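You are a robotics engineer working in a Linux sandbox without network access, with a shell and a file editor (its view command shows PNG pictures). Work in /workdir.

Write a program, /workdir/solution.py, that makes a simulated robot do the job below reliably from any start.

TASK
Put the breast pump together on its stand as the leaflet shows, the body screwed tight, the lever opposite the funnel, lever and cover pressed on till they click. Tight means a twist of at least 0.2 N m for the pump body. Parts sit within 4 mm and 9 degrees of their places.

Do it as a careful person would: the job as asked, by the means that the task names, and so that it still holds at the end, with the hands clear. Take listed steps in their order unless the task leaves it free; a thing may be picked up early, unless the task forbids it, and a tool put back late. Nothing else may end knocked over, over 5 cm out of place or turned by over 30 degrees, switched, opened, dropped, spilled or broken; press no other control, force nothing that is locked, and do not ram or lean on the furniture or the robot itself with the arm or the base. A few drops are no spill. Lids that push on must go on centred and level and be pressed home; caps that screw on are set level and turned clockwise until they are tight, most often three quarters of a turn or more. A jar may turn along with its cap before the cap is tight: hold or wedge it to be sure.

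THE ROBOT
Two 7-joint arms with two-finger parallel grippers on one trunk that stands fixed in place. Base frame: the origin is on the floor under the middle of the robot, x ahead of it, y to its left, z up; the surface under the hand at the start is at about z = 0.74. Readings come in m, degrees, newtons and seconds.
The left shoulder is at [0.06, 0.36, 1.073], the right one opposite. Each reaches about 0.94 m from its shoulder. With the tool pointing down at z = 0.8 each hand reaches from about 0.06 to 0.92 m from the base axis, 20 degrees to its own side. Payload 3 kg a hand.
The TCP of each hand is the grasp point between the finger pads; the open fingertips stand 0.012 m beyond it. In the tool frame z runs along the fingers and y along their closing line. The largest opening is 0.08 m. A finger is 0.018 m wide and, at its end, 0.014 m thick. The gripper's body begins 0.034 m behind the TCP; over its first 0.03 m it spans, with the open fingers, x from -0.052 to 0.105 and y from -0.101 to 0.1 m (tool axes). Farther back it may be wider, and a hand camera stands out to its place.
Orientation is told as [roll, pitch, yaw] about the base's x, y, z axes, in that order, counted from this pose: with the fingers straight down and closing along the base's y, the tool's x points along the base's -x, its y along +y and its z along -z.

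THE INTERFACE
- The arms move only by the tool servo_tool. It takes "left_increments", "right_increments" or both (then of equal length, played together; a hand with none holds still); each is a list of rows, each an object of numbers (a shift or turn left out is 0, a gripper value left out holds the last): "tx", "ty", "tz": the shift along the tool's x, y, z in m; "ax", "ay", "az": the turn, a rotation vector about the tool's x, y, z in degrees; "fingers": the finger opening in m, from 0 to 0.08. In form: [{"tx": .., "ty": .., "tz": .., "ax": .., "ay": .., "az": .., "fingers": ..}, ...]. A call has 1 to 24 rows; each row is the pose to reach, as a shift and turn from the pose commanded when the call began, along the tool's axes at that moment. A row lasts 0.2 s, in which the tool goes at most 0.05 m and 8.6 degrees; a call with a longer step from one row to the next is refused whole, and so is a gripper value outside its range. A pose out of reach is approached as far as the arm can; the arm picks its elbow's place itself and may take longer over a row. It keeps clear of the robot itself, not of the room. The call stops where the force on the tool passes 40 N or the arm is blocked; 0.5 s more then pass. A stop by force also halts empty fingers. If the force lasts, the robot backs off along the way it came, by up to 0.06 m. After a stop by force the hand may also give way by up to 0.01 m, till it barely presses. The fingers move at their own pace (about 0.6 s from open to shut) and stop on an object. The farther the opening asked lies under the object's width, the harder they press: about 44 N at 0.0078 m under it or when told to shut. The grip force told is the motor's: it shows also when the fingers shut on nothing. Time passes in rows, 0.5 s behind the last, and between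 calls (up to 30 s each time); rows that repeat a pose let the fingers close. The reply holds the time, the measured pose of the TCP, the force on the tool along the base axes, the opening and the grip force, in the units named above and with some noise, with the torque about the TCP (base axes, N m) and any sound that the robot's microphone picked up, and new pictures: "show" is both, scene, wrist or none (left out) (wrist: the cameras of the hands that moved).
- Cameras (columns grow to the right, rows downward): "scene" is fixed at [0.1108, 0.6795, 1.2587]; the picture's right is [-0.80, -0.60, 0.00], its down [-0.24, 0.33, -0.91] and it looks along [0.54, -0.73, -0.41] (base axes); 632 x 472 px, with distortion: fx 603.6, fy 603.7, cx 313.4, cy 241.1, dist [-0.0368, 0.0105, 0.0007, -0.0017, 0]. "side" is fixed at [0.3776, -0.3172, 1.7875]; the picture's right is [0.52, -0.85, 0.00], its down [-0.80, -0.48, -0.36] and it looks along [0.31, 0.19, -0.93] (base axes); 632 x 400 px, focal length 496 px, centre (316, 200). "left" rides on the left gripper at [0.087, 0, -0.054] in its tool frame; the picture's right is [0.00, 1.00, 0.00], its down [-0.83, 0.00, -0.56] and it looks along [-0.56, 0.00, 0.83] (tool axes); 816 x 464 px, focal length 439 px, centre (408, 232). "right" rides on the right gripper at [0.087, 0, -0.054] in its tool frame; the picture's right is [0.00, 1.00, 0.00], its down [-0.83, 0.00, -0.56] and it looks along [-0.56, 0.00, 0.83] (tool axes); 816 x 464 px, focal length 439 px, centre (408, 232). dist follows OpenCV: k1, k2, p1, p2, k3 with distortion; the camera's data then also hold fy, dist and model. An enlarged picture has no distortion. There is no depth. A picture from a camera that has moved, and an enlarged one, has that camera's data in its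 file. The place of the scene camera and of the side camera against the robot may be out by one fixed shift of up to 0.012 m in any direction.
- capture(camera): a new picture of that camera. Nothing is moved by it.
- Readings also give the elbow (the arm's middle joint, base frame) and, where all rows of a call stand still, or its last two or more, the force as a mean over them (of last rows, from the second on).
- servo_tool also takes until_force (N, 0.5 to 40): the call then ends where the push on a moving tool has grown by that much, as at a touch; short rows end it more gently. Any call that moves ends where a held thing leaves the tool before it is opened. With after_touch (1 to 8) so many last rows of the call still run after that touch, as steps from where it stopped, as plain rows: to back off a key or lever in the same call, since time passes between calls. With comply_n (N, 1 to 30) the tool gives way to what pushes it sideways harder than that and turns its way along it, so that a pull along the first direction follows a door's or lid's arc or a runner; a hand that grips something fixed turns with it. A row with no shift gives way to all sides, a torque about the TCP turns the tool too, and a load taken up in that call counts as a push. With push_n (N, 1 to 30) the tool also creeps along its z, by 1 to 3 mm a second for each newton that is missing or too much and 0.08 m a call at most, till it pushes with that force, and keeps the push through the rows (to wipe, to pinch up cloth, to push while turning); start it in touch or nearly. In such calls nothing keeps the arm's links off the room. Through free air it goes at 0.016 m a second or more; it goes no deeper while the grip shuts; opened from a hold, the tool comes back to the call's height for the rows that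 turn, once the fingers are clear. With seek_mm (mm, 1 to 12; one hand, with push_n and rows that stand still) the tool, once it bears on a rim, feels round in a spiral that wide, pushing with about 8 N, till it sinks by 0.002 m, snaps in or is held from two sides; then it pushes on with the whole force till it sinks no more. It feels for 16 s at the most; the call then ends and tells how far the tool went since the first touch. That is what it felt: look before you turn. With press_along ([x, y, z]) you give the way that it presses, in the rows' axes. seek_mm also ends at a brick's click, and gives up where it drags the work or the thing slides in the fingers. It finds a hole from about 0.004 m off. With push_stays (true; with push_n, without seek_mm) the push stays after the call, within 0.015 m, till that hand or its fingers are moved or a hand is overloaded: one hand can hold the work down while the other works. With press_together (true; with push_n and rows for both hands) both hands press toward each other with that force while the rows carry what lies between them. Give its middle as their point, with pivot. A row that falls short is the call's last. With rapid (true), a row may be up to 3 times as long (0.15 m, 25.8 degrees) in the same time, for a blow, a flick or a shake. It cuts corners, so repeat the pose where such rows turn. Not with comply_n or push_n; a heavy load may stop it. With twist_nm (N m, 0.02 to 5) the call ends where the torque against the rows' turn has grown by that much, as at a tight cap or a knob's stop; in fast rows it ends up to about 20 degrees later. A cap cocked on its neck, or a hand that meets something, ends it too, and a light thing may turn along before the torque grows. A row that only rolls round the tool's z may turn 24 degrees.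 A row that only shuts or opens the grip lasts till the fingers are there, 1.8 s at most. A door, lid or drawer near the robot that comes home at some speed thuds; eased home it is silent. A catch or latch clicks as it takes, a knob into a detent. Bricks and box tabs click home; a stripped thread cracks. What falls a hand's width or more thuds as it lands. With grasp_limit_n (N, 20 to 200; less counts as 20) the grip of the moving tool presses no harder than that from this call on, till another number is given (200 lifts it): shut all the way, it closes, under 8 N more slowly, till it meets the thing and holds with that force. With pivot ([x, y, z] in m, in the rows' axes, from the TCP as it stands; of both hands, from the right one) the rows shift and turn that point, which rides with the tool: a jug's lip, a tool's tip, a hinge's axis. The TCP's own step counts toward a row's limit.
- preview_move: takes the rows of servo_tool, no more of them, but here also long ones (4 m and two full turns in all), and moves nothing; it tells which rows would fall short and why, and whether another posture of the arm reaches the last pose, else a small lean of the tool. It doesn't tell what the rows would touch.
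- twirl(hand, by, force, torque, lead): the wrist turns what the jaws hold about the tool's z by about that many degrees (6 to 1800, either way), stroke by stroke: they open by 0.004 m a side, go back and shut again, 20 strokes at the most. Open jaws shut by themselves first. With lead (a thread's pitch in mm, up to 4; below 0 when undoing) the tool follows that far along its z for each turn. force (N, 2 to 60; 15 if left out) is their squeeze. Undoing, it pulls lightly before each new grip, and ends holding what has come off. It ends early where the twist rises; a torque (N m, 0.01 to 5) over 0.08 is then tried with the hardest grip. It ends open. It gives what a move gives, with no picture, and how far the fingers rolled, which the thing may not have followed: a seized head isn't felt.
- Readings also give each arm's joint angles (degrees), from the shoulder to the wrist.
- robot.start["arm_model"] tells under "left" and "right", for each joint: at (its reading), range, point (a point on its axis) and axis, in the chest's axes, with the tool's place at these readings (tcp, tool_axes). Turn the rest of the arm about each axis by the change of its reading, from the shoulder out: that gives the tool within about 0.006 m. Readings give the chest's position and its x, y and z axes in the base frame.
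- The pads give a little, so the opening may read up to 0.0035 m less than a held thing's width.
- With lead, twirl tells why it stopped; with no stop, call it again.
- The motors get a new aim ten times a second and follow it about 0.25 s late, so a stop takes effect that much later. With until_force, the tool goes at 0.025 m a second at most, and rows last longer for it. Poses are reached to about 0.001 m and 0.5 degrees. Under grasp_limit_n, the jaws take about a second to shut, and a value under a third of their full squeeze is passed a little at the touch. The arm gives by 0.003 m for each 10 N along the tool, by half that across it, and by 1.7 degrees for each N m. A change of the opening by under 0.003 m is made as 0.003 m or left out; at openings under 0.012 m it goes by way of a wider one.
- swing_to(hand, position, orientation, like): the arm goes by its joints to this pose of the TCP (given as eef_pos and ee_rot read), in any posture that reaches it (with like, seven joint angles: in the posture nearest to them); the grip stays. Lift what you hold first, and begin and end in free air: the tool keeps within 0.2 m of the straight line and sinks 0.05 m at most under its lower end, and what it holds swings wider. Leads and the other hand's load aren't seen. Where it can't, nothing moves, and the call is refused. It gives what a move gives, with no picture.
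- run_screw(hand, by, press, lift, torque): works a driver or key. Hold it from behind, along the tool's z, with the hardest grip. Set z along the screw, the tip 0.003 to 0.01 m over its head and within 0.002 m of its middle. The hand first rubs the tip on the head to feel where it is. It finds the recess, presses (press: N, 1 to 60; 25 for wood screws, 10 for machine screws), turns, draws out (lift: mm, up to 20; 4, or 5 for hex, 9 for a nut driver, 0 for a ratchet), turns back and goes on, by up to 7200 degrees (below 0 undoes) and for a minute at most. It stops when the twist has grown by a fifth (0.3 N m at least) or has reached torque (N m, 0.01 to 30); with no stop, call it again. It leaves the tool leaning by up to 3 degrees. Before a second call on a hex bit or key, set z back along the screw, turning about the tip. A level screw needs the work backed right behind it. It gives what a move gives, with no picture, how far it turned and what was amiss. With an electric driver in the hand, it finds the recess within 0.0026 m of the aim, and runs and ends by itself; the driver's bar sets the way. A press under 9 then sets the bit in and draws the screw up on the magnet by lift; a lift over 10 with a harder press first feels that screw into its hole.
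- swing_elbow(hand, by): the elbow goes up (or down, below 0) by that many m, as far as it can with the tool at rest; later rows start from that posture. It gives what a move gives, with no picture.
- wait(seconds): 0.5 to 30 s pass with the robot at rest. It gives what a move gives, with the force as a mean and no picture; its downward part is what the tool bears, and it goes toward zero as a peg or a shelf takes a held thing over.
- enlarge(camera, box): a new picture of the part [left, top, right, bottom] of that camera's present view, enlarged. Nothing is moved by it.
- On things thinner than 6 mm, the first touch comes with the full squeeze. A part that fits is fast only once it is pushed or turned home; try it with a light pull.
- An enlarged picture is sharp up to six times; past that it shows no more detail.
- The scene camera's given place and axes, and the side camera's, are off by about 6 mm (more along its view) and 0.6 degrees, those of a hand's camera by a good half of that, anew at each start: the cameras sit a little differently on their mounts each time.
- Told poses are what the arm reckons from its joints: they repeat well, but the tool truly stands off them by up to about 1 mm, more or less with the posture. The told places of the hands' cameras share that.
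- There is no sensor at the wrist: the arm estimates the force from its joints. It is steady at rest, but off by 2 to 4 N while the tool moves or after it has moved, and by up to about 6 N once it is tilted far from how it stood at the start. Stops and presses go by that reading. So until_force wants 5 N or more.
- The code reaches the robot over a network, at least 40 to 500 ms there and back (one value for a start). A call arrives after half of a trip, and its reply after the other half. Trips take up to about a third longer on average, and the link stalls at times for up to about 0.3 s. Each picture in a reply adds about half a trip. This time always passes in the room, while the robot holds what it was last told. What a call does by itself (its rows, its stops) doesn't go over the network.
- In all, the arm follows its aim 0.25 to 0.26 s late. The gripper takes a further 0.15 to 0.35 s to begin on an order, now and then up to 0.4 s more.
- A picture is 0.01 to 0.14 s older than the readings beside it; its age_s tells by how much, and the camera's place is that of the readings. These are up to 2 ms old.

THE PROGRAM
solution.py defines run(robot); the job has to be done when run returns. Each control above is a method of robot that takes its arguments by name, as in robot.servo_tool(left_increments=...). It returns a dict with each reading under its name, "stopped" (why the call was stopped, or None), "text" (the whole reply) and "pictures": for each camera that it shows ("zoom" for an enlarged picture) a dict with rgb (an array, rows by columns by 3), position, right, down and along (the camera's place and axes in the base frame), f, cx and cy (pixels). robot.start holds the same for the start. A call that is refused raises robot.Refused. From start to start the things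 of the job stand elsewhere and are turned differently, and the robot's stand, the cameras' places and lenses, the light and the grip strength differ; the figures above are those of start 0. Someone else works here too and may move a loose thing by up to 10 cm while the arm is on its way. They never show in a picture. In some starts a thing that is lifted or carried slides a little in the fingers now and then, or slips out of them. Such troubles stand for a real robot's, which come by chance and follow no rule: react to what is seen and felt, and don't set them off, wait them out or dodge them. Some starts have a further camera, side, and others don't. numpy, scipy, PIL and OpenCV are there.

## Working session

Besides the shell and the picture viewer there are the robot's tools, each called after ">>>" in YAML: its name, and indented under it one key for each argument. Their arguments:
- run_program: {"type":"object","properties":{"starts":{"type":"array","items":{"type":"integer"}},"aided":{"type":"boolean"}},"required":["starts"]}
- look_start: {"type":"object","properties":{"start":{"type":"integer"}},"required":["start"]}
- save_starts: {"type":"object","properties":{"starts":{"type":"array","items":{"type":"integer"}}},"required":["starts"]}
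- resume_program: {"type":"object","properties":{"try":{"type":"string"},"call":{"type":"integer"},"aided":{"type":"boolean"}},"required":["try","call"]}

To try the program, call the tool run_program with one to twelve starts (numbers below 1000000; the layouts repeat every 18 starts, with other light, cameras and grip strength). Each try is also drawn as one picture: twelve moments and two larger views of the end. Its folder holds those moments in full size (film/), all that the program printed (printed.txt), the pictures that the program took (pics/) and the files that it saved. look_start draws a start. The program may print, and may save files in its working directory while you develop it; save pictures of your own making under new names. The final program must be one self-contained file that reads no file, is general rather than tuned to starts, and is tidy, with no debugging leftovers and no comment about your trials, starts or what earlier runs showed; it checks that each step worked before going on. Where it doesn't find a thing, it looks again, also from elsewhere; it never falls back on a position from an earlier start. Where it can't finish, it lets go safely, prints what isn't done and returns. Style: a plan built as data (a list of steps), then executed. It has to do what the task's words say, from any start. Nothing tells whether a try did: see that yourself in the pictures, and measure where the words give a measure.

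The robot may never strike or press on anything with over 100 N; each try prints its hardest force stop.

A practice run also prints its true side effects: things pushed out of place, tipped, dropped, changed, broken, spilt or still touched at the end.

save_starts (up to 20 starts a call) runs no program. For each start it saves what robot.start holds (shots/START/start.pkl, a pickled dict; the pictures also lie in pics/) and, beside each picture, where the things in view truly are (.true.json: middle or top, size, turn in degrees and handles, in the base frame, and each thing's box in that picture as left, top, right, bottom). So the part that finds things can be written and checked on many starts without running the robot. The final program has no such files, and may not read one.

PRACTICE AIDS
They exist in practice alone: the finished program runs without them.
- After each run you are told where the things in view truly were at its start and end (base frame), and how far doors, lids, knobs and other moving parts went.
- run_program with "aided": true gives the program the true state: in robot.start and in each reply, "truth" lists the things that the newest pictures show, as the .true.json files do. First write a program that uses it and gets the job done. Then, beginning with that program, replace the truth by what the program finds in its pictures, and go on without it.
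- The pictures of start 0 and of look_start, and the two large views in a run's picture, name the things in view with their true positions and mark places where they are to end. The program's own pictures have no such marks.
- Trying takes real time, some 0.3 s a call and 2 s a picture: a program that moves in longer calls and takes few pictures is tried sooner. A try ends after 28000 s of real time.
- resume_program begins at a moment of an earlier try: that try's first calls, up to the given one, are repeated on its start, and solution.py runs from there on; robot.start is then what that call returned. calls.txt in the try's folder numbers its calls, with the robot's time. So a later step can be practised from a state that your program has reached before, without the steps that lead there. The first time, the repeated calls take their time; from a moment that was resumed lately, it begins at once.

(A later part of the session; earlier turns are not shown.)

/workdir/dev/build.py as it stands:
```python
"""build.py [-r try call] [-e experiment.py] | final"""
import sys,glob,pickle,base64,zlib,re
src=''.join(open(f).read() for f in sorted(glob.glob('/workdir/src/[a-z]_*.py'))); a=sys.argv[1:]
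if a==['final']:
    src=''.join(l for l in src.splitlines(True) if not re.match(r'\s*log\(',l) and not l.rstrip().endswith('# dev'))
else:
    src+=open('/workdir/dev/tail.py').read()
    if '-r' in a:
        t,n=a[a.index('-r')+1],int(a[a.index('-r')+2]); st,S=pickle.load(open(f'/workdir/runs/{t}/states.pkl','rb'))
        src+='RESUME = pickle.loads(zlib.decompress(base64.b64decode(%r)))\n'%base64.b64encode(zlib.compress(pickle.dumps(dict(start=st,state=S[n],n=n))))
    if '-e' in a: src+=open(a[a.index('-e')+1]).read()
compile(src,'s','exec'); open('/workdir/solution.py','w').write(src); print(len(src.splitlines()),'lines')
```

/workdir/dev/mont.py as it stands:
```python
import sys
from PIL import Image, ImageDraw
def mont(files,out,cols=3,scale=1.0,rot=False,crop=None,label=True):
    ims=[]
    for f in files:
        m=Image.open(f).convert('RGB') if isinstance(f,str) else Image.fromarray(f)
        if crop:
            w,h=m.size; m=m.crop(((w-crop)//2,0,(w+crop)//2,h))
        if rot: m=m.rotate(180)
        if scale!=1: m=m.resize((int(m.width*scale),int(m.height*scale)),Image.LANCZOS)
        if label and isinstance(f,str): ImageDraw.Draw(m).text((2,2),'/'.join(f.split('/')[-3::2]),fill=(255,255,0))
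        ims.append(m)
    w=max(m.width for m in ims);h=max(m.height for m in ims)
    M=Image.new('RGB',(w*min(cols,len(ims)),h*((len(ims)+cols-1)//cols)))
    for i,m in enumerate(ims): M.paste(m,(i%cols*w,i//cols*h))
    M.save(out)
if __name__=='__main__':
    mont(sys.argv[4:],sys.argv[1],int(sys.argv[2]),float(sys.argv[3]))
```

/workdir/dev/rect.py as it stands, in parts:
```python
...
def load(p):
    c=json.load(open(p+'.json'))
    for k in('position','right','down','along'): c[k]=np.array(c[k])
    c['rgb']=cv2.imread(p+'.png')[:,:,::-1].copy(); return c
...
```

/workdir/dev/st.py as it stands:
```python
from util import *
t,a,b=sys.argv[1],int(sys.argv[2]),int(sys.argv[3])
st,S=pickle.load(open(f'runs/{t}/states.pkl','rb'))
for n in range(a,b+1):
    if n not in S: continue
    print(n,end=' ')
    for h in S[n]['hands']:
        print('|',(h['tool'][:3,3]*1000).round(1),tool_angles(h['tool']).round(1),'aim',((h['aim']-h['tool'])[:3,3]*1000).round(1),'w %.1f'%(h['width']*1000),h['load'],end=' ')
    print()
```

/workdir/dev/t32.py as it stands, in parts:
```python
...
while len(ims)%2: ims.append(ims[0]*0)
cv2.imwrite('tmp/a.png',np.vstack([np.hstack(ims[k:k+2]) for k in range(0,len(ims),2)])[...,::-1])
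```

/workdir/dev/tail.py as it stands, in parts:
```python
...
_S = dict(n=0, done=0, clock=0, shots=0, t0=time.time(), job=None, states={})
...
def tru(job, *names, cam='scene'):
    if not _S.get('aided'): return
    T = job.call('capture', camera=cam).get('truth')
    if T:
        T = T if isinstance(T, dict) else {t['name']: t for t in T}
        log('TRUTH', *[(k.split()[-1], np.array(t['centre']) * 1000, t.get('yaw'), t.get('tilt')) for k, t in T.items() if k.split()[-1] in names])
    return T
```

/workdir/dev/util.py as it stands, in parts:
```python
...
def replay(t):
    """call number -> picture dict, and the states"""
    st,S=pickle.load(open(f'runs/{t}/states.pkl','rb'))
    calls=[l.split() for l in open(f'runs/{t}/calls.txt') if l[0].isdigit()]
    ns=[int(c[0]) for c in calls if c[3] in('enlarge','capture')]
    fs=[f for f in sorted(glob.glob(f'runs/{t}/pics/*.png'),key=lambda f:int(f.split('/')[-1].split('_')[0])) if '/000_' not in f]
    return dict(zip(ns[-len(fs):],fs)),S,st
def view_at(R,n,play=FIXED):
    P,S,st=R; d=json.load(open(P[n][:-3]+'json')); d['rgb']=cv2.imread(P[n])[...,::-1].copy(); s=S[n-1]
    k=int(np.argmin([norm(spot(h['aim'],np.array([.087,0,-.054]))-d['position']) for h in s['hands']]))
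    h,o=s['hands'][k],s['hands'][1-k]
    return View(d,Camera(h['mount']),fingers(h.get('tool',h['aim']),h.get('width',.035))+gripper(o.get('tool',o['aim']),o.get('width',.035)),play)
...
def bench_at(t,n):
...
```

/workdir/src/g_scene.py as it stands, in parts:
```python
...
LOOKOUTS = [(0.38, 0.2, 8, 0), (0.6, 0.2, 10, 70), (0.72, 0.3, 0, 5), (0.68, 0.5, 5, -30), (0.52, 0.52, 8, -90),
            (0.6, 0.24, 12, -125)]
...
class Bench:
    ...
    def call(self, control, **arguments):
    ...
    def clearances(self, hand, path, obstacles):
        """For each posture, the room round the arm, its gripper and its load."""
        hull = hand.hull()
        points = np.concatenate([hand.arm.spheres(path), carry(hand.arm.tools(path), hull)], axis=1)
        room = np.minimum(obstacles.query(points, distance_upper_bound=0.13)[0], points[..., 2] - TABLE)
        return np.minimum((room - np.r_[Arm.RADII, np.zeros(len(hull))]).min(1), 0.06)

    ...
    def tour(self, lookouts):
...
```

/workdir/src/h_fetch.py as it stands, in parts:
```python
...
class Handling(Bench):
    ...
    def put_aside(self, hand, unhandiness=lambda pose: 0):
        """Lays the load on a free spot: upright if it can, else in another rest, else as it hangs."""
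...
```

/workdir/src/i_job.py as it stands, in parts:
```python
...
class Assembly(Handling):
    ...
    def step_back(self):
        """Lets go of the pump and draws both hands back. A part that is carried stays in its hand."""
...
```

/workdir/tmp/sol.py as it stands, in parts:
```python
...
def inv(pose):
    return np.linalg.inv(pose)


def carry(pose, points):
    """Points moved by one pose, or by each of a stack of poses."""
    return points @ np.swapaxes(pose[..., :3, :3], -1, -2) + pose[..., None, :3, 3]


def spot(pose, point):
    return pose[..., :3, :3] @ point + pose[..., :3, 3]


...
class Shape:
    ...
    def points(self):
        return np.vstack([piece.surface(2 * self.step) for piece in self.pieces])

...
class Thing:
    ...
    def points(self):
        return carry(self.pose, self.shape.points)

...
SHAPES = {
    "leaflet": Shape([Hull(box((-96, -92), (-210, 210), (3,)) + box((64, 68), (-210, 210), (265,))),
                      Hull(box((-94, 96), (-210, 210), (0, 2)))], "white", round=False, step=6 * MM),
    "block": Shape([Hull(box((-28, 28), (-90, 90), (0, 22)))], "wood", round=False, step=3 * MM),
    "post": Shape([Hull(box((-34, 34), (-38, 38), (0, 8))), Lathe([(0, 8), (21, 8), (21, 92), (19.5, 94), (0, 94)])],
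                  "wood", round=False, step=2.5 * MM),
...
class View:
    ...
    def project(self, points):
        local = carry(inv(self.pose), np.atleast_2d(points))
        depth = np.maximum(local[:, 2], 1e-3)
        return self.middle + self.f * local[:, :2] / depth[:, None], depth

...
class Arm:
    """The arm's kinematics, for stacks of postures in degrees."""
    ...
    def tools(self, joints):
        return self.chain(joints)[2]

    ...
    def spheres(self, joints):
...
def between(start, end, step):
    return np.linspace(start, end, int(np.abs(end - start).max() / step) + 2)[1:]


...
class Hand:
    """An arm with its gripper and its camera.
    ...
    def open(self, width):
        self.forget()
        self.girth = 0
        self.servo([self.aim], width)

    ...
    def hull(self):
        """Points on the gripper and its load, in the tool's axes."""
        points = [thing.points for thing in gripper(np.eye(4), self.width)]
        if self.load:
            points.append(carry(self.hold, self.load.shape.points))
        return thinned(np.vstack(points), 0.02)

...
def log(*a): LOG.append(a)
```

>>> run_program:
  starts: [168,169,170,172]

```text
start 168: the program ran to its end; ended at 2378 s after 1291 calls; force stops 16, the hardest at 55 N; side effects: none; picture: runs/057_start168/film.png
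truly, at the start (base frame, m): pump stand middle [0.729, 0.176, 0.763], turned 59.0 degrees; collecting bottle middle [0.546, 0.054, 0.787], turned -53.0 degrees; pump valve middle [0.552, 0.175, 0.752], turned 171.0 degrees; pump diaphragm middle [0.666, 0.055, 0.752], turned 10.0 degrees; pump stem middle [0.771, 0.004, 0.763], turned -156.0 degrees; pump funnel middle [0.653, 0.539, 0.769], turned 141.0 degrees; funnel cushion middle [0.547, 0.243, 0.762], turned -174.0 degrees; pump body middle [0.709, 0.32, 0.78], turned -76.0 degrees; pump lever middle [0.723, -0.178, 0.76], turned 54.0 degrees; funnel cover middle [0.711, 0.433, 0.752], turned -4.0 degrees; lever post middle [0.67, -0.232, 0.787], turned -63.0 degrees; funnel block middle [0.61, 0.375, 0.751], turned -90.0 degrees
truly, at the end (base frame, m): pump stand middle [0.498, -0.119, 0.763], turned -1.0 degrees; collecting bottle middle [0.498, -0.119, 0.799], turned 92.0 degrees; pump valve middle [0.499, -0.119, 0.846], turned -62.0 degrees; pump diaphragm middle [0.499, -0.119, 0.909], turned -16.0 degrees; pump stem middle [0.486, -0.119, 0.926], turned 161.0 degrees; pump funnel middle [0.59, 0.07, 0.769], turned 79.0 degrees; funnel cushion middle [0.547, 0.243, 0.762], turned -174.0 degrees; pump body middle [0.48, -0.121, 0.873], turned 6.0 degrees; pump lever middle [0.442, 0.061, 0.751], turned -23.0 degrees; funnel cover middle [0.711, 0.433, 0.752], turned -4.0 degrees; funnel block middle [0.61, 0.375, 0.751], turned -90.0 degrees
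Setback: the lever has come off the pump
Setback: the stem has come off the pump
Setback: the left arm was stopped: stopped in row 5 (right hand): the force on the tool passed its limit at 52 N (the readings are from after the stop) (hand on the other arm); the commanded pose is now the measured one
Setback: the left arm was stopped: stopped in row 5 (right hand): the force on the tool passed its limit at 49 N (the readings are from after the stop) (hand on the other arm); the commanded pose is now the measured one
Setback: the left arm was stopped: stopped in row 5 (left hand): the force on the tool passed its limit at 50 N (the readings are from after the stop) (hand on the other arm); the commanded pose is now the measured one
Setback: the left arm was stopped: stopped in row 5 (right hand): the force on the tool passed its limit at 51 N (the readings are from after the stop) (hand on the other arm); the commanded pose is now the measured one
Setback: the left arm was stopped: stopped in row 6 (left hand): the force on the tool passed its limit at 48 N (the readings are from after the stop) (hand on the other arm); the commanded pose is now the measured one
Setback: the left arm was stopped: stopped in row 5 (right hand): the force on the tool passed its limit at 40 N (the readings are from after the stop) (hand on the other arm); the commanded pose is now the measured one
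Setback: the left arm was stopped: stopped in row 5 (right hand): the force on the tool passed its limit at 52 N (the readings are from after the stop) (hand on the other arm); the commanded pose is now the measured one
Setback: the left arm was stopped: stopped in row 5 (right hand): the force on the tool passed its limit at 40 N (the readings are from after the stop) (hand on the other arm); the commanded pose is now the measured one
Not done: pretend stem, pretend lever, pretend funnel, pretend cushion, pretend cover, straighten cover

start 169: the program ran to its end; ended at 1072 s after 702 calls; force stops 0; side effects: none; picture: runs/057_start169/film.png
truly, at the start (base frame, m): pump stand middle [0.59, 0.153, 0.763], turned 79.0 degrees; collecting bottle middle [0.454, 0.072, 0.787], turned 113.0 degrees; pump valve middle [0.376, 0.002, 0.752], turned 85.0 degrees; pump diaphragm middle [0.81, 0.036, 0.752], turned 97.0 degrees; pump stem middle [0.549, 0.026, 0.763], turned 58.0 degrees; pump funnel middle [0.58, 0.532, 0.769], turned 71.0 degrees; funnel cushion middle [0.762, 0.284, 0.762], turned -63.0 degrees; pump body middle [0.775, 0.191, 0.76], turned -99.0 degrees; pump lever middle [0.805, -0.165, 0.761], turned 109.0 degrees; funnel cover middle [0.704, 0.427, 0.752], turned 28.0 degrees; lever post middle [0.69, -0.17, 0.787], turned -90.0 degrees; funnel block middle [0.61, 0.375, 0.751], turned -90.0 degrees
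truly, at the end (base frame, m): pump stand middle [0.5, -0.13, 0.763], turned 71.0 degrees; collecting bottle middle [0.5, -0.129, 0.799], turned -132.0 degrees; pump valve middle [0.499, -0.129, 0.846], turned -130.0 degrees; pump diaphragm middle [0.499, -0.13, 0.909], turned 79.0 degrees; pump stem middle [0.499, -0.13, 0.924], turned 37.0 degrees; pump funnel middle [0.438, -0.137, 0.909], turned -70.0 degrees; funnel cushion middle [0.432, -0.138, 0.913], turned 156.0 degrees; pump body middle [0.482, -0.132, 0.873], turned 8.0 degrees; pump lever middle [0.52, -0.126, 0.878], turned 9.0 degrees; funnel cover middle [0.411, -0.141, 0.932], turned -89.0 degrees; funnel block middle [0.61, 0.375, 0.751], turned -90.0 degrees
Setback: the left hand didn't get hold of a part
Setback: the cushion has come off the pump
The pump is put together.

start 170: the program ran to its end; ended at 1314 s after 770 calls; force stops 0; side effects: none; picture: runs/057_start170/film.png
truly, at the start (base frame, m): pump stand middle [0.485, 0.046, 0.763], turned -122.0 degrees; collecting bottle middle [0.752, 0.029, 0.787], turned 60.0 degrees; pump valve middle [0.599, -0.154, 0.752], turned 116.0 degrees; pump diaphragm middle [0.659, -0.064, 0.752], turned 172.0 degrees; pump stem middle [0.798, -0.094, 0.763], turned 21.0 degrees; pump funnel middle [0.465, 0.242, 0.769], turned -68.0 degrees; funnel cushion middle [0.768, 0.406, 0.762], turned -160.0 degrees; pump body middle [0.741, 0.282, 0.76], turned 96.0 degrees; pump lever middle [0.754, -0.304, 0.761], turned 155.0 degrees; funnel cover middle [0.644, 0.135, 0.752], turned 179.0 degrees; lever post middle [0.69, -0.22, 0.787], turned -90.0 degrees; funnel block middle [0.61, 0.325, 0.751], turned -90.0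 degrees
truly, at the end (base frame, m): pump stand middle [0.485, 0.049, 0.763], turned -124.0 degrees; collecting bottle middle [0.485, 0.048, 0.799], turned 74.0 degrees; pump valve middle [0.485, 0.048, 0.846], turned 117.0 degrees; pump diaphragm middle [0.485, 0.048, 0.909], turned -158.0 degrees; pump stem middle [0.485, 0.048, 0.924], turned 54.0 degrees; pump funnel middle [0.524, 0.097, 0.909], turned -44.0 degrees; funnel cushion middle [0.527, 0.101, 0.913], turned -164.0 degrees; pump body middle [0.496, 0.063, 0.873], turned -129.0 degrees; pump lever middle [0.472, 0.032, 0.878], turned -129.0 degrees; funnel cover middle [0.54, 0.119, 0.932], turned -97.0 degrees; funnel block middle [0.61, 0.325, 0.751], turned -90.0 degrees
Setback: the lever has come off the pump
Setback: the funnel has come off the pump
The pump is put together.

start 172: the program ran to its end; ended at 1128 s after 722 calls; force stops 0; side effects: none; picture: runs/057_start172/film.png
truly, at the start (base frame, m): pump stand middle [0.601, 0.091, 0.763], turned -91.0 degrees; collecting bottle middle [0.5, -0.166, 0.787], turned -172.0 degrees; pump valve middle [0.516, -0.043, 0.752], turned 58.0 degrees; pump diaphragm middle [0.615, -0.066, 0.752], turned -117.0 degrees; pump stem middle [0.638, -0.225, 0.763], turned 29.0 degrees; pump funnel middle [0.751, 0.355, 0.769], turned 90.0 degrees; funnel cushion middle [0.762, 0.271, 0.762], turned -154.0 degrees; pump body middle [0.764, 0.087, 0.76], turned -154.0 degrees; pump lever middle [0.721, -0.213, 0.76], turned -167.0 degrees; funnel cover middle [0.417, 0.173, 0.752], turned 3.0 degrees; funnel block middle [0.61, 0.275, 0.751], turned -90.0 degrees; lever post middle [0.747, -0.283, 0.787], turned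 -61.0 degrees
truly, at the end (base frame, m): pump stand middle [0.588, 0.069, 0.763], turned -92.0 degrees; collecting bottle middle [0.589, 0.07, 0.799], turned -156.0 degrees; pump valve middle [0.589, 0.07, 0.846], turned 69.0 degrees; pump diaphragm middle [0.589, 0.07, 0.909], turned -112.0 degrees; pump stem middle [0.589, 0.069, 0.924], turned 89.0 degrees; pump funnel middle [0.633, 0.114, 0.909], turned 115.0 degrees; funnel cushion middle [0.637, 0.118, 0.912], turned -136.0 degrees; pump body middle [0.602, 0.083, 0.873], turned -135.0 degrees; pump lever middle [0.574, 0.055, 0.878], turned -136.0 degrees; funnel cover middle [0.653, 0.134, 0.931], turned 16.0 degrees
Setback: the cushion has come off the pump
The pump is put together.
```

```bash
cd /workdir && grep -A110 "PRETEND lever" runs/057_start168/log.txt | grep -v " find (" | cut -c1-330 | head -90
```

```text
#395 592s PRETEND lever
#395 592s STEP pretend funnel 0
#395 592s fetch funnel left 0.865 0.0558 [-0 0 65] [0 -0 -1] (0.786 inf)
#399 599s inspect 0.718 [653.2 538.6 769.9] v399.jpg
#402 605s grip 56.3 55.8 [-0.04 -0.38 0.11] 28.5
#405 607s in hand 0.63 [2.5 2.5 0.7] [4.6 -2.1 0] v405.jpg
#408 613s brace right -264 6 3.93 [25.9] 3.93
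#413 622s grip 52.2 53 [0.03 -0.07 0.24] 28
#415 623s in hand 0.64 [-0.38 -0.07 -0.04] [-0.14 0.04 -0] v415.jpg
#415 623s measure (0.464) pump [-0.27 0.21 -0.34] [0.07 -0.2 0.05] 0.258 hold [0.3 -0.25 0.06] v415.jpg
#415 623s last lever 0.189 (0)
#415 623s SETBACK the lever has come off the pump
#422 632s aside 0.285 [0.59 0.07 0.74]
#427 641s push 1.53 0 give 0.16 [0.7 -2 1.5] 56.3
#428 642s push 3.71 0 give 1.31 [0.2 -1.6 3.7] 56.3
#468 695s survey leaflet(945 141 873 0) block(610 375 751 0) post(669 -232 787 0) stand(498 -119 763 0) bottle(498 -120 799 1) valve(498 -119 846 1) body(480 -121 873 0) diaphragm(498 -119 909 1) stem(498 -119 925 1) lever(722 -178 760 91) cushion(547 243 762 0) cover(711 433 752 0) funnel(589 70 770 0) (([-0 -0 0] [0.34 0.08 0.
#468 695s STEP pretend lever 1
#468 695s fetch lever right 9.2 0.0228 [6 -22.2 11.4] [-0.26 0.97 -0] (0.749 0.786)
#472 728s inspect 0.854 [723 -178 760.1] v472.jpg
#475 734s grip 22.7 22.8 [-0.03 0.23 0.34] 28.1
#478 736s in hand 0.762 [-0.38 0.17 0.32] [0.12 0.16 0.11] v478.jpg
#478 736s hand over 4.53 [0.79 -0.61 -0]
#478 736s meeting 8.63 [0.47 0.19 0.91] [48.7 25.1 4.7 111.3 2.1 23.9 -99.1] [-5.2 20.5 4.3 126.6 52.4 87.9 66.4]
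#486 750s in hand 0.746 [-0.06 -0.11 -0.74] [-0.35 0.07 -0.16] v486.jpg
#489 756s grip 49.9 51 [-0.12 -0.43 0.61] 28.2
#494 759s in hand 0.798 [0.72 -0.22 -0.44] [0.27 0.02 0.18] v494.jpg
#498 770s watch right 0.729 (0.729 [0.57 -0.31 1.12] [-0 -20.8 105])
#503 776s in hand 0.727 [-0.01 0.22 0.15] [0.53 0.11 0.15] v503.jpg
#503 776s measure (0.519) pump [0.58 0.04 0.45] [-0.11 0.18 0.19] 0.414 hold [-0.01 -0.2 -0.24] v503.jpg
#503 776s last stem 0.1 (0.517 0.202)
#503 776s SETBACK the stem has come off the pump
#509 786s aside 24.8 [0.41 0.07 0.74]
#514 794s push 1.52 0 give 0.387 [0 0 1.5] 49.9
#515 796s push 3.24 0 give 1.54 [-0.6 0.2 3.2] 49.9
#555 846s survey leaflet(945 141 873 0) block(610 375 751 0) post(670 -232 787 0) stand(498 -119 763 0) bottle(498 -120 799 1) valve(498 -119 846 1) body(480 -121 873 0) diaphragm(498 -119 909 1) lever(442 61 751 41) cushion(547 243 762 0) cover(711 433 752 0) funnel(590 70 770 0) (([-0 -0 0] [0.34 0.08 0.29]) ([0 0 -0] [-0.15 -
#591 917s survey leaflet(944 141 873 0) block(610 375 751 0) post(669 -232 788 0) stand(498 -119 763 0) bottle(498 -120 799 1) valve(497 -119 846 1) body(480 -121 873 0) diaphragm(498 -119 909 1) lever(442 61 751 41) cushion(547 243 762 0) cover(711 433 752 0) funnel(590 70 769 0) (([-0 -0 0] [0.34 0.08 0.29]) ([0 0 -0] [-0.15 -
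#591 917s STEP pretend stem 2
#593 952s watch left 0.389 (0.389 [0.55 0.08 1.11] [0 -20.8 -105.1])
#597 957s review stem 0.792 (0.678) [9.2 3.2 46.1] 0 v597.jpg
#597 957s watch left 0.695 (0.695 [0.63 0.01 1.01] [0.1 -40.8 -135.1])
#601 963s review stem 0.807 (0.696) [9.2 3.3 46.1] 0 v601.jpg
#601 963s watch left 1.04 (1.04 [0.4 0.06 1.11] [0 -20.8 -60.1])
#605 972s review stem 0.802 (0.68) [9.2 3.3 46.1] 0 v605.jpg
#605 972s fetch stem left 2.69 0.012 [0.8 0.5 37.4] [-0.22 -0.13 -0.97] (0.117 0.153)
#608 987s TEXT servo_tool left hand out of reach, approached as far as the arm can: row 5 (row 5: the arm would meet the other arm; short by 0.01 m and 1.0 degrees) / stopped in row 5 (right hand): the force on the tool passed its limit at 52 N (the readings are from after the stop) (hand on the other arm); the commanded pose is
#608 987s SETBACK the left arm was stopped: stopped in row 5 (right hand): the force on the tool passed its limit at 52 N (the readings are from after the stop) (hand on the other arm); the commanded pose is now the measured one
#611 990s TEXT servo_tool stopped in row 2 (right hand): the force on the tool passed its limit at 50 N (the readings are from after the stop) (hand on the other arm); the commanded pose is now the measured one
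#651 1042s survey leaflet(945 141 873 0) block(610 375 751 0) post(669 -232 787 0) stand(498 -119 763 0) bottle(498 -120 799 0) valve(497 -119 846 0) body(480 -121 873 0) diaphragm(498 -119 909 1) lever(442 61 751 41) cushion(547 243 762 0) cover(711 433 752 0) funnel(590 70 770 0) (([-0 -0 0] [0.34 0.08 0.29]) ([0 0 -0] [-0.15 
#687 1115s survey leaflet(944 141 873 0) block(610 375 751 0) post(669 -232 787 0) stand(498 -119 763 0) bottle(498 -120 799 0) valve(497 -119 846 1) body(480 -121 873 0) diaphragm(498 -119 909 0) lever(442 61 751 41) cover(711 433 752 0) cushion(547 243 762 0) funnel(590 70 769 0) (([-0 -0 0] [0.34 0.08 0.29]) ([0 0 -0] [-0.15 
#687 1115s STEP pretend stem 3
#689 1150s watch left 0.39 (0.39 [0.55 0.08 1.11] [0 -20.8 -105.1])
#693 1155s review stem 0.797 (0.678) [9.2 3.2 46.1] 0 v693.jpg
#693 1155s watch left 0.695 (0.695 [0.63 0.01 1.01] [0.1 -40.8 -135.1])
#697 1161s review stem 0.811 (0.701) [9.2 3.3 46.1] 0 v697.jpg
#697 1161s watch left 1.04 (1.04 [0.4 0.06 1.11] [0 -20.8 -60.1])
#701 1169s review stem 0.807 (0.684) [9.2 3.3 46.1] 0 v701.jpg
#701 1169s fetch stem left 2.69 0.012 [0.8 0.5 37.4] [-0.22 -0.13 -0.97] (0.118 0.153)
#704 1184s TEXT servo_tool left hand out of reach, approached as far as the arm can: row 5 (row 5: the arm would meet the other arm; short by 0.01 m and 1.0 degrees) / stopped in row 5 (right hand): the force on the tool passed its limit at 49 N (the readings are from after the stop) (hand on the other arm); the commanded pose i
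#704 1184s SETBACK the left arm was stopped: stopped in row 5 (right hand): the force on the tool passed its limit at 49 N (the readings are from after the stop) (hand on the other arm); the commanded pose is now the measured one
#707 1188s TEXT servo_tool stopped in row 2 (right hand): the force on the tool passed its limit at 55 N (the readings are from after the stop) (hand on the other arm); the commanded pose is now the measured one
#747 1239s survey leaflet(945 141 873 0) block(610 375 751 0) post(669 -232 787 0) stand(498 -119 763 0) bottle(498 -120 799 1) valve(498 -119 846 1) body(480 -121 873 1) diaphragm(498 -119 909 1) lever(442 61 751 41) cushion(547 243 762 0) cover(711 433 752 0) funnel(590 70 770 0) (([-0 -0 0] [0.34 0.08 0.29]) ([0 0 -0] [-0.15 
#783 1311s survey leaflet(944 141 873 0) block(610 375 751 0) post(669 -232 788 0) stand(498 -119 763 0) bottle(498 -120 799 1) valve(497 -119 846 1) body(480 -121 873 0) diaphragm(498 -119 909 1) lever(442 61 751 41) cover(711 433 752 0) cushion(547 243 762 0) funnel(589 70 769 0) (([-0 -0 0] [0.34 0.08 0.29]) ([0 0 -0] [-0.15 
#783 1311s STEP pretend stem 4
#785 1346s watch left 0.39 (0.39 [0.55 0.08 1.11] [0 -20.8 -105.1])
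#789 1351s review stem 0.799 (0.674) [9.2 3.2 46.1] 0 v789.jpg
#789 1351s watch left 0.694 (0.694 [0.63 0.01 1.01] [0.1 -40.8 -135.1])
#793 1357s review stem 0.81 (0.696) [9.2 3.3 46.1] 0 v793.jpg
#793 1357s watch left 1.05 (1.05 [0.4 0.06 1.11] [0 -20.8 -60.1])
#797 1365s review stem 0.809 (0.68) [9.2 3.3 46.1] 0 v797.jpg
#797 1365s fetch stem left 2.69 0.012 [0.8 0.5 37.4] [-0.22 -0.13 -0.97] (0.118 0.153)
#800 1380s TEXT servo_tool left hand out of reach, approached as far as the arm can: row 5 (row 5: the arm would meet the other arm; short by 0.01 m and 1.0 degrees) / stopped in row 5 (left hand): the force on the tool passed its limit at 50 N (the readings are from after the stop) (hand on the other arm); the commanded pose is
#800 1380s SETBACK the left arm was stopped: stopped in row 5 (left hand): the force on the tool passed its limit at 50 N (the readings are from after the stop) (hand on the other arm); the commanded pose is now the measured one
#803 1383s TEXT servo_tool stopped in row 2 (left hand): the force on the tool passed its limit at 48 N (the readings are from after the stop) (hand on the other arm); the commanded pose is now the measured one
```

```bash
cd /workdir && cat > dev/t47.py <<'E'
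from util import *
t='057_start168'
R=replay(t); P,S,st=R
ims=[]
for s in S.values(): s['things']={k:v for k,v in s['things'].items() if k in SHAPES}
pickle.dump((st,S),open(f'runs/{t}/states.pkl','wb'))
j=bench_at(t,478)
c=j.things['stem'].centre
for n in sorted(P):
    if 392<=n<=503:
        v=view_at(R,n)
        px,d=v.project(c[None]); 
        if d[0]>0 and (px[0]>0).all() and (px[0]<v.size).all():
            h=int(v.f*0.15/d[0])
            im=cv2.resize(cv2.getRectSubPix(np.ascontiguousarray(v.picture['rgb']),(h,h),tuple(map(float,px[0]))),(250,250))
            cv2.putText(im,str(n),(4,20),0,.7,(255,255,0),2); ims.append(im)
while len(ims)%6: ims.append(np.zeros_like(ims[0]))
cv2.imwrite('tmp/a.png',np.vstack([np.hstack(ims[k:k+6]) for k in range(0,len(ims),6)])[...,::-1])
tree=cKDTree(j.things['stem'].points)
calls={int(l.split()[0]):l.split() for l in open(f'runs/{t}/calls.txt') if l[0].isdigit()}
for n in range(395,503):
    for k in (0,1):
        a,b=S[n]['hands'][k]['joints'],S[n+1]['hands'][k]['joints']
        if abs(a-b).max()>3:
            q=bench_at(t,n); r=q.clearances(q.hands[k],between(a,b,3),tree)
            if r.min()<0.0599: print(n+1,calls[n+1][1:],k,a,b,(r*1000).round()[::3])
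E
rm -f tmp/a.png; python3 dev/t47.py
```

```text
401 ['602.9', 's', 'servo_tool'] 0 [-15.1  30.1  -1.6 111.9   1.3  37.9 -47.7] [-15.3  34.9  -1.4 111.3   1.4  33.8 -47.8] [60.]
404 ['607.0', 's', 'servo_tool'] 0 [-15.3  33.4  -1.4 111.6   1.4  35.  -47.7] [-15.2  27.7  -1.5 112.2   1.1  40.1 -47.5] [37.]
406 ['610.7', 's', 'swing_to'] 0 [-15.2  27.7  -1.5 112.2   1.1  40.1 -47.5] [ 56.3   5.3  11.7 121.4 -52.7  57.3 -36.7] [60. 60. 60. 60. 60. 60. 60. 49.]
411 ['617.8', 's', 'servo_tool'] 1 [  -5.1   19.1   -0.1  133.9   67.5   71.3 -152. ] [   0.3   24.9    6.   133.6   78.    63.  -155.5] [60. 30.]
412 ['620.1', 's', 'servo_tool'] 1 [   0.3   24.9    6.   133.6   78.    63.  -155.5] [   2.6   28.2    8.6  132.1   82.3   59.8 -157. ] [20.]
414 ['623.0', 's', 'servo_tool'] 0 [ 61.6  10.3   5.4 123.4 -57.1  52.4 -30.4] [ 60.2  13.6   4.1 122.3 -59.7  49.6 -29.4] [60.]
419 ['629.4', 's', 'servo_tool'] 1 [   1.3   26.4    7.5  133.    80.2   61.3 -156.3] [  -5.1   19.8    1.7  134.2   69.    69.6 -152.4] [32. 60.]
423 ['634.6', 's', 'servo_tool'] 0 [ 62.2   8.1   7.2 122.9 -54.6  55.4 -32. ] [ 53.5   7.9   0.6 123.2 -54.   54.6 -32.4] [56.]
424 ['636.8', 's', 'swing_to'] 0 [ 53.5   7.9   0.6 123.2 -54.   54.6 -32.4] [ 24.9  26.7   3.1 111.7   2.2  45.9 -64. ] [60. 60. 56. 60. 60. 60. 60.]
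426 ['639.0', 's', 'servo_tool'] 0 [ 25.   26.6   3.  111.7   2.1  45.9 -64. ] [ 24.9  31.6   3.2 111.4   1.8  41.1 -64. ] [48.]
474 ['732.2', 's', 'servo_tool'] 1 [ 12.4  45.2  -0.2  87.1  -0.8  50.6 -41.3] [ 12.2  49.1  -0.1  86.7  -1.   47.  -41.2] [56.]
477 ['735.9', 's', 'servo_tool'] 1 [ 12.2  47.8  -0.1  87.2  -1.   47.9 -41.2] [ 12.   42.6   0.1  88.2  -1.1  52.1 -41.2] [37.]
497 ['769.0', 's', 'swing_to'] 0 [ -4.   20.7   3.  126.5  52.8  88.4  65.8] [44.3 20.4  3.6 99.4 -1.1 60.2 16. ] [60. 60. 60. 60. 55. 35.]
501 ['776.4', 's', 'servo_tool'] 0 [44.3 20.4  3.6 99.5 -1.1 60.2 16.1] [ 44.2  22.3   3.7 101.4  -1.3  56.3  16.3] [38.]
```

View /workdir/tmp/a.png

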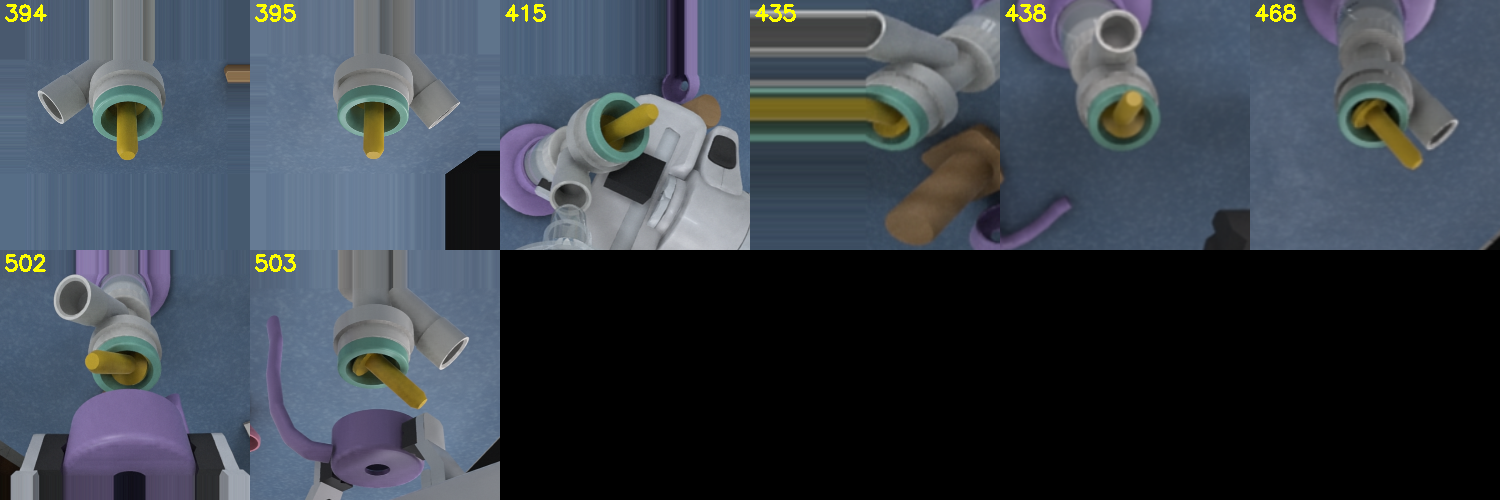

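```bash
cd /workdir && cat > dev/t51.py <<'E'
from util import *
t='057_start168'
st,S=pickle.load(open(f'runs/{t}/states.pkl','rb'))
j=bench_at(t,415)
tree=cKDTree(j.things['stem'].points); top=j.things['stem'].points[np.argmax(j.things['stem'].points[:,2])]
calls={int(l.split()[0]):l.split() for l in open(f'runs/{t}/calls.txt') if l[0].isdigit()}
for n in range(415,436):
    for k in (0,1):
        a,b=S[n]['hands'][k]['joints'],S[n+1]['hands'][k]['joints']
        if abs(a-b).max()>1:
            q=bench_at(t,n); h=q.hands[k]; path=between(a,b,3); T=h.arm.tools(path)
            g=tree.query(carry(T,h.hull()))[0].min(1); s=tree.query(h.arm.spheres(path))[0]-Arm.RADII
            print(n+1,calls[n+1][1:],k,a,b,'hull',(g.min()*1000).round(),(spot(inv(T[np.argmin(g)]),top)*1000).round(),'arm',(s.min()*1000).round(),np.argmin(s.min(0)))
E
python3 dev/t51.py; python3 dev/st.py 057_start168 415 436
```

```text
418 ['627.9', 's', 'servo_tool'] 1 [   2.6   28.2    8.5  132.1   82.3   59.8 -157.1] [   1.3   26.4    7.5  133.    80.2   61.3 -156.3] hull 32.0 [-120.    4.  -34.] arm 102.0 13
419 ['629.4', 's', 'servo_tool'] 1 [   1.3   26.4    7.5  133.    80.2   61.3 -156.3] [  -5.1   19.8    1.7  134.2   69.    69.6 -152.4] hull 52.0 [-120.    6.   -9.] arm 125.0 13
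421 ['631.3', 's', 'servo_tool'] 0 [ 60.2  13.6   4.1 122.2 -59.7  49.6 -29.4] [ 60.8  11.7   5.1 122.7 -58.   51.4 -30.2] hull 67.0 [50. 46. 99.] arm 216.0 13
422 ['632.4', 's', 'servo_tool'] 0 [ 60.8  11.7   5.1 122.7 -58.   51.4 -30.2] [ 62.2   8.1   7.2 122.9 -54.6  55.4 -32. ] hull 83.0 [ 51.  46. 120.] arm 236.0 13
423 ['634.6', 's', 'servo_tool'] 0 [ 62.2   8.1   7.2 122.9 -54.6  55.4 -32. ] [ 53.5   7.9   0.6 123.2 -54.   54.6 -32.4] hull 48.0 [-40.  48.  73.] arm 165.0 13
424 ['636.8', 's', 'swing_to'] 0 [ 53.5   7.9   0.6 123.2 -54.   54.6 -32.4] [ 24.9  26.7   3.1 111.7   2.2  45.9 -64. ] hull 56.0 [-104.   35.  -30.] arm 108.0 13
426 ['639.0', 's', 'servo_tool'] 0 [ 25.   26.6   3.  111.7   2.1  45.9 -64. ] [ 24.9  31.6   3.2 111.4   1.8  41.1 -64. ] hull 145.0 [-194. -105.  -84.] arm 130.0 10
427 ['641.1', 's', 'servo_tool'] 0 [ 24.9  31.6   3.2 111.4   1.8  41.1 -64. ] [ 24.8  34.5   3.3 111.    1.6  38.7 -63.9] hull 147.0 [-194. -108. -131.] arm 118.0 10
431 ['646.2', 's', 'servo_tool'] 0 [ 24.8  34.5   3.3 111.    1.6  38.7 -63.9] [ 24.6  32.4   3.4 111.    1.6  40.9 -63.9] hull 147.0 [-194. -108. -112.] arm 128.0 10
432 ['647.3', 's', 'servo_tool'] 0 [ 24.6  32.4   3.4 111.    1.6  40.9 -63.9] [ 23.9  26.9   3.9 110.3   1.5  47.  -63.9] hull 147.0 [-194. -109.  -93.] arm 138.0 10
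433 ['650.4', 's', 'swing_to'] 0 [ 23.9  26.9   3.9 110.3   1.5  47.  -63.9] [ 23.1 -31.7   1.3 136.7   4.   82.3  23.3] hull 153.0 [-191. -113.  -44.] arm 173.0 10
436 ['657.1', 's', 'swing_to'] 1 [  -5.2   20.     1.7  134.1   68.9   69.6 -152.4] [ 23.3 -31.6   1.2 136.5   3.9  82.5  23.5] hull 61.0 [-54. -14.  52.] arm 164.0 13
415 | [ 390.7 -129.7  961.4] [  26.1   34.1 -128.3] aim [ 0.  -0.  -0.2] w 56.3 ['funnel'] | [ 499.9 -126.7  815.5] [  0.1 -63.2  96.1] aim [ 0.  -0.2  0.1] w 52.2 [] 
416 | [ 391.  -129.5  961.3] [  26.1   34.1 -128.2] aim [-0.3 -0.2 -0.1] w 56.3 ['funnel'] | [ 500.1 -126.7  815.5] [  0.1 -63.2  96.1] aim [-0.2 -0.   0. ] w 52.2 [] 
417 | [ 390.9 -129.4  961.3] [  26.1   34.1 -128.2] aim [-0.2 -0.3 -0.1] w 56.3 ['funnel'] | [ 500.  -126.7  815.5] [  0.1 -63.2  96. ] aim [-0.1 -0.   0. ] w 70.1 [] 
418 | [ 391.  -129.4  961.3] [  26.1   34.1 -128.2] aim [-0.3 -0.3 -0.1] w 56.3 ['funnel'] | [ 501.4 -144.6  824.9] [  0.1 -63.2  96. ] aim [ 0.4  0.2 -0.4] w 70.1 [] 
419 | [ 391.  -129.4  961.4] [  26.1   34.1 -128.2] aim [-0.3 -0.3 -0.2] w 56.3 ['funnel'] | [ 511.1 -232.6  870.1] [  0.1 -63.1  96. ] aim [ 0.4 -0.6 -0.5] w 70.1 [] 
420 | [ 390.9 -129.6  961.3] [  26.1   34.1 -128.3] aim [0.1 0.2 0.1] w 56.3 ['funnel'] | [ 511.3 -233.1  869.9] [  0.1 -63.2  96. ] aim [ 0.2 -0.1 -0.3] w 70.1 [] 
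421 | [ 377.9 -131.7  976. ] [  26.1   34.1 -128.2] aim [-0.  -0.2  0.3] w 56.3 ['funnel'] | [ 511.5 -232.9  869.9] [  0.1 -63.2  96. ] aim [-0.  -0.3 -0.3] w 70.1 [] 
422 | [ 351.5 -137.  1006. ] [  26.1   34.1 -128.2] aim [0.1 0.2 0. ] w 56.3 ['funnel'] | [ 511.5 -233.1  869.8] [  0.1 -63.2  96. ] aim [-0.  -0.1 -0.2] w 70.1 [] 
423 | [ 470.   -44.1 1006.4] [  26.2   34.1 -113.3] aim [-0.  -0.5  0. ] w 56.3 ['funnel'] | [ 511.4 -232.9  870. ] [  0.1 -63.2  96.1] aim [ 0.1 -0.3 -0.4] w 70.1 [] 
424 | [591.8  71.3 874. ] [ -5.1  -0.7 -90.1] aim [ 0.1 -0.3  0.3] w 56.3 ['funnel'] | [ 511.5 -232.8  870. ] [  0.  -63.2  96.1] aim [-0.  -0.4 -0.4] w 70.1 [] 
425 | [591.7  71.1 874.3] [ -5.   -0.7 -90.2] aim [ 0.2 -0.1  0. ] w 56.3 ['funnel'] | [ 511.4 -232.8  869.9] [  0.1 -63.2  96.1] aim [ 0.1 -0.4 -0.3] w 70.1 [] 
426 | [592.2  70.8 829.1] [ -5.   -0.7 -90.2] aim [-0.3  0.2  0.2] w 56.3 ['funnel'] | [ 511.3 -232.9  870. ] [  0.1 -63.2  96.1] aim [ 0.2 -0.3 -0.4] w 70.1 [] 
427 | [592.   70.8 804.5] [ -5.   -0.6 -90.2] aim [-0.1  0.2 -0.2] w 56.3 ['funnel'] | [ 511.4 -232.9  870. ] [  0.1 -63.2  96.1] aim [ 0.1 -0.3 -0.4] w 70.1 [] 
428 | [592.   70.8 804.5] [ -5.   -0.6 -90.2] aim [-0.1  0.2 -1.3] w 56.3 ['funnel'] | [ 511.3 -232.9  870. ] [  0.1 -63.2  96.1] aim [ 0.2 -0.3 -0.4] w 70.1 [] 
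429 | [591.9  70.8 804.5] [ -5.   -0.6 -90.2] aim [0.1 0.  0. ] w 56.3 [] | [ 511.4 -232.9  869.9] [  0.1 -63.2  96.1] aim [ 0.1 -0.3 -0.3] w 70.1 [] 
430 | [591.9  70.9 804.5] [ -5.   -0.6 -90.2] aim [ 0.1 -0.1  0. ] w 66.2 [] | [ 511.4 -232.9  869.9] [  0.1 -63.2  96.1] aim [ 0.1 -0.3 -0.3] w 70.1 [] 
431 | [594.2  71.2 824.5] [ -5.   -0.6 -90.2] aim [-0.5 -0.2 -0.1] w 66.2 [] | [ 511.4 -232.9  869.9] [  0.1 -63.2  96.1] aim [ 0.1 -0.3 -0.3] w 70.1 [] 
432 | [598.7  71.9 879.6] [ -5.   -0.7 -90.2] aim [-0.2 -0.3 -0.4] w 66.2 [] | [ 511.6 -232.9  869.8] [  0.1 -63.2  96. ] aim [-0.1 -0.3 -0.2] w 70.1 [] 
433 | [ 380.1  200.5 1149.4] [0. 8. 0.] aim [-0.1 -0.5  0.6] w 66.2 [] | [ 511.6 -233.1  869.8] [  0.1 -63.2  96. ] aim [-0.1 -0.1 -0.2] w 70.1 [] 
434 | [ 380.2  200.1 1150. ] [ 0.   8.  -0.1] aim [-0.2 -0.1  0. ] w 80.0 [] | [ 511.5 -233.1  869.8] [  0.1 -63.2  96.1] aim [-0.  -0.1 -0.2] w 70.1 [] 
435 | [ 380.2  200.1 1150. ] [ 0.   8.  -0.1] aim [-0.2 -0.1  0. ] w 80.0 [] | [ 511.5 -233.1  869.8] [  0.1 -63.2  96.1] aim [-0.  -0.1 -0.2] w 70.1 [] 
436 | [ 380.2  200.1 1150.1] [ 0.   8.  -0.1] aim [-0.2 -0.1 -0.1] w 80.0 [] | [ 379.9 -200.4 1149.8] [0.  8.1 0. ] aim [0.1 0.4 0.2] w 70.1 [] 
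```

```bash
cd /workdir && cat > dev/x7.py <<'E'
def EXPERIMENT(robot):
    job = Assembly(robot); left, right = job.hands
    go = Hand.go
    def watched(self, joints):
        t, a = _S['clock'], self.joints; go(self, joints); log('go', self.name, a, self.joints, _S['clock'] - t); tru(job, 'stem')
    Hand.go = watched
    tru(job, 'stem'); job.step_back(); tru(job, 'stem')
    job.put_aside(left)
    job.tour(LOOKOUTS[:1])
    print(_S['last']['text'])
E
python3 dev/build.py -r 057_start168 415 -e dev/x7.py; sed -n 413,417p runs/057_start168/calls.txt
```

```text
2315 lines
413 621.9 s servo_tool
414 623.0 s servo_tool
415 623.2 s enlarge
416 625.7 s servo_tool
417 626.8 s servo_tool
```

>>> resume_program:
  try: "057_start168"
  call: 415
  aided: true

```text
start 168: the program ran to its end; ended at 661 s after 30 calls; force stops 0; side effects: none; picture: runs/058_start168/film.png
truly, at the start (base frame, m): pump stand middle [0.729, 0.176, 0.763], turned 59.0 degrees; collecting bottle middle [0.546, 0.054, 0.787], turned -53.0 degrees; pump valve middle [0.552, 0.175, 0.752], turned 171.0 degrees; pump diaphragm middle [0.666, 0.055, 0.752], turned 10.0 degrees; pump stem middle [0.771, 0.004, 0.763], turned -156.0 degrees; pump funnel middle [0.653, 0.539, 0.769], turned 141.0 degrees; funnel cushion middle [0.547, 0.243, 0.762], turned -174.0 degrees; pump body middle [0.709, 0.32, 0.78], turned -76.0 degrees; pump lever middle [0.723, -0.178, 0.76], turned 54.0 degrees; funnel cover middle [0.711, 0.433, 0.752], turned -4.0 degrees; lever post middle [0.67, -0.232, 0.787], turned -63.0 degrees; funnel block middle [0.61, 0.375, 0.751], turned -90.0 degrees
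truly, at the end (base frame, m): pump stand middle [0.498, -0.119, 0.763], turned -1.0 degrees; collecting bottle middle [0.499, -0.119, 0.799], turned 90.0 degrees; pump valve middle [0.499, -0.119, 0.846], turned -64.0 degrees; pump diaphragm middle [0.499, -0.119, 0.909], turned -17.0 degrees; pump stem middle [0.486, -0.116, 0.926], turned -162.0 degrees; pump funnel middle [0.59, 0.07, 0.769], turned 79.0 degrees; funnel cushion middle [0.547, 0.243, 0.762], turned -174.0 degrees; pump body middle [0.48, -0.12, 0.873], turned 3.0 degrees; pump lever middle [0.723, -0.178, 0.76], turned 54.0 degrees; funnel cover middle [0.711, 0.433, 0.752], turned -4.0 degrees
taken
```

```bash
cd /workdir && cat runs/058_start168/log.txt | cut -c1-250
```

```text
#417 624s TRUTH (stem [499 -119 924] 157 0)
#425 633s TRUTH (stem [486 -116 926] -162 74)
#425 633s aside 0.285 [0.59 0.07 0.74]
#426 636s go left [62.2 8.1 7.2 123 -54.6 55.3 -31.9] [53.6 8 0.6 123.2 -54.2 54.7 -32] 3
#427 636s TRUTH (stem [486 -116 926] -162 74)
#428 638s go left [53.6 8 0.6 123.2 -54.2 54.7 -32] [25.3 26.8 2.9 111.5 1.9 46 -63.5] 2.4
#429 638s TRUTH (stem [486 -116 926] -162 74)
#432 642s push 1.97 0 give 0.16 [1 1.1 2] 56.3
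#433 644s push 4.07 0.1 give 1.06 [0.7 1.2 4.1] 56.3
#438 652s go left [24.2 26.9 3.7 110.3 1.3 47.1 -63.4] [23.6 -31.7 0.9 136.6 3.9 82.4 23.5] 3.1
#439 652s TRUTH (stem [486 -116 926] -162 74)
#442 659s go right [-5.2 20 1.7 134 68.9 69.6 -152.5] [23.2 -31.7 1.3 136.5 4 82.5 23.5] 5.4
#443 659s TRUTH (stem [486 -116 926] -162 74)
#445 660s END real 544 cpu 2.21
```

```bash
cd /workdir && grep "fetch stem" runs/057_start168/log.txt | head -1; cat > dev/x7.py <<'E'
def EXPERIMENT(robot):
    job = Assembly(robot); left, right = job.hands
    servo = Hand.servo
    def watched(self, poses, *a, **k):
        for pose in poses:
            r = servo(self, [pose], *a, **k); log('servo', self.name, self.tool[:3, 3] * 1000, self.width * 1000, self.force); tru(job, 'stem', 'body')
        return r
    Hand.servo = watched
    tru(job, 'stem'); job.call('wait', seconds=20); tru(job, 'stem'); job.step_back()
E
python3 dev/build.py -r 057_start168 415 -e dev/x7.py
```

```text
#363 555s fetch stem left 1.27 0.012 [-0.6 0.6 37.4] [0.18 -0.18 -0.97] (0.118 0.154)
2314 lines
```

>>> resume_program:
  try: "057_start168"
  call: 415
  aided: true

```text
start 168: the program ran to its end; ended at 662 s after 32 calls; force stops 0; side effects: pump funnel is still touched; picture: runs/059_start168/film.png
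truly, at the start (base frame, m): pump stand middle [0.729, 0.176, 0.763], turned 59.0 degrees; collecting bottle middle [0.546, 0.054, 0.787], turned -53.0 degrees; pump valve middle [0.552, 0.175, 0.752], turned 171.0 degrees; pump diaphragm middle [0.666, 0.055, 0.752], turned 10.0 degrees; pump stem middle [0.771, 0.004, 0.763], turned -156.0 degrees; pump funnel middle [0.653, 0.539, 0.769], turned 141.0 degrees; funnel cushion middle [0.547, 0.243, 0.762], turned -174.0 degrees; pump body middle [0.709, 0.32, 0.78], turned -76.0 degrees; pump lever middle [0.723, -0.178, 0.76], turned 54.0 degrees; funnel cover middle [0.711, 0.433, 0.752], turned -4.0 degrees; lever post middle [0.67, -0.232, 0.787], turned -63.0 degrees; funnel block middle [0.61, 0.375, 0.751], turned -90.0 degrees
truly, at the end (base frame, m): pump stand middle [0.498, -0.119, 0.763], turned -1.0 degrees; collecting bottle middle [0.499, -0.119, 0.799], turned 90.0 degrees; pump valve middle [0.499, -0.119, 0.846], turned -64.0 degrees; pump diaphragm middle [0.499, -0.118, 0.909], turned -18.0 degrees; pump stem middle [0.485, -0.117, 0.926], turned 120.0 degrees; pump funnel middle [0.374, -0.134, 0.979], turned 40.0 degrees; funnel cushion middle [0.547, 0.243, 0.762], turned -174.0 degrees; pump body middle [0.48, -0.12, 0.873], turned 3.0 degrees; pump lever middle [0.723, -0.178, 0.76], turned 54.0 degrees; funnel cover middle [0.711, 0.433, 0.752], turned -4.0 degrees; lever post middle [0.67, -0.232, 0.787], turned -63.0 degrees
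```

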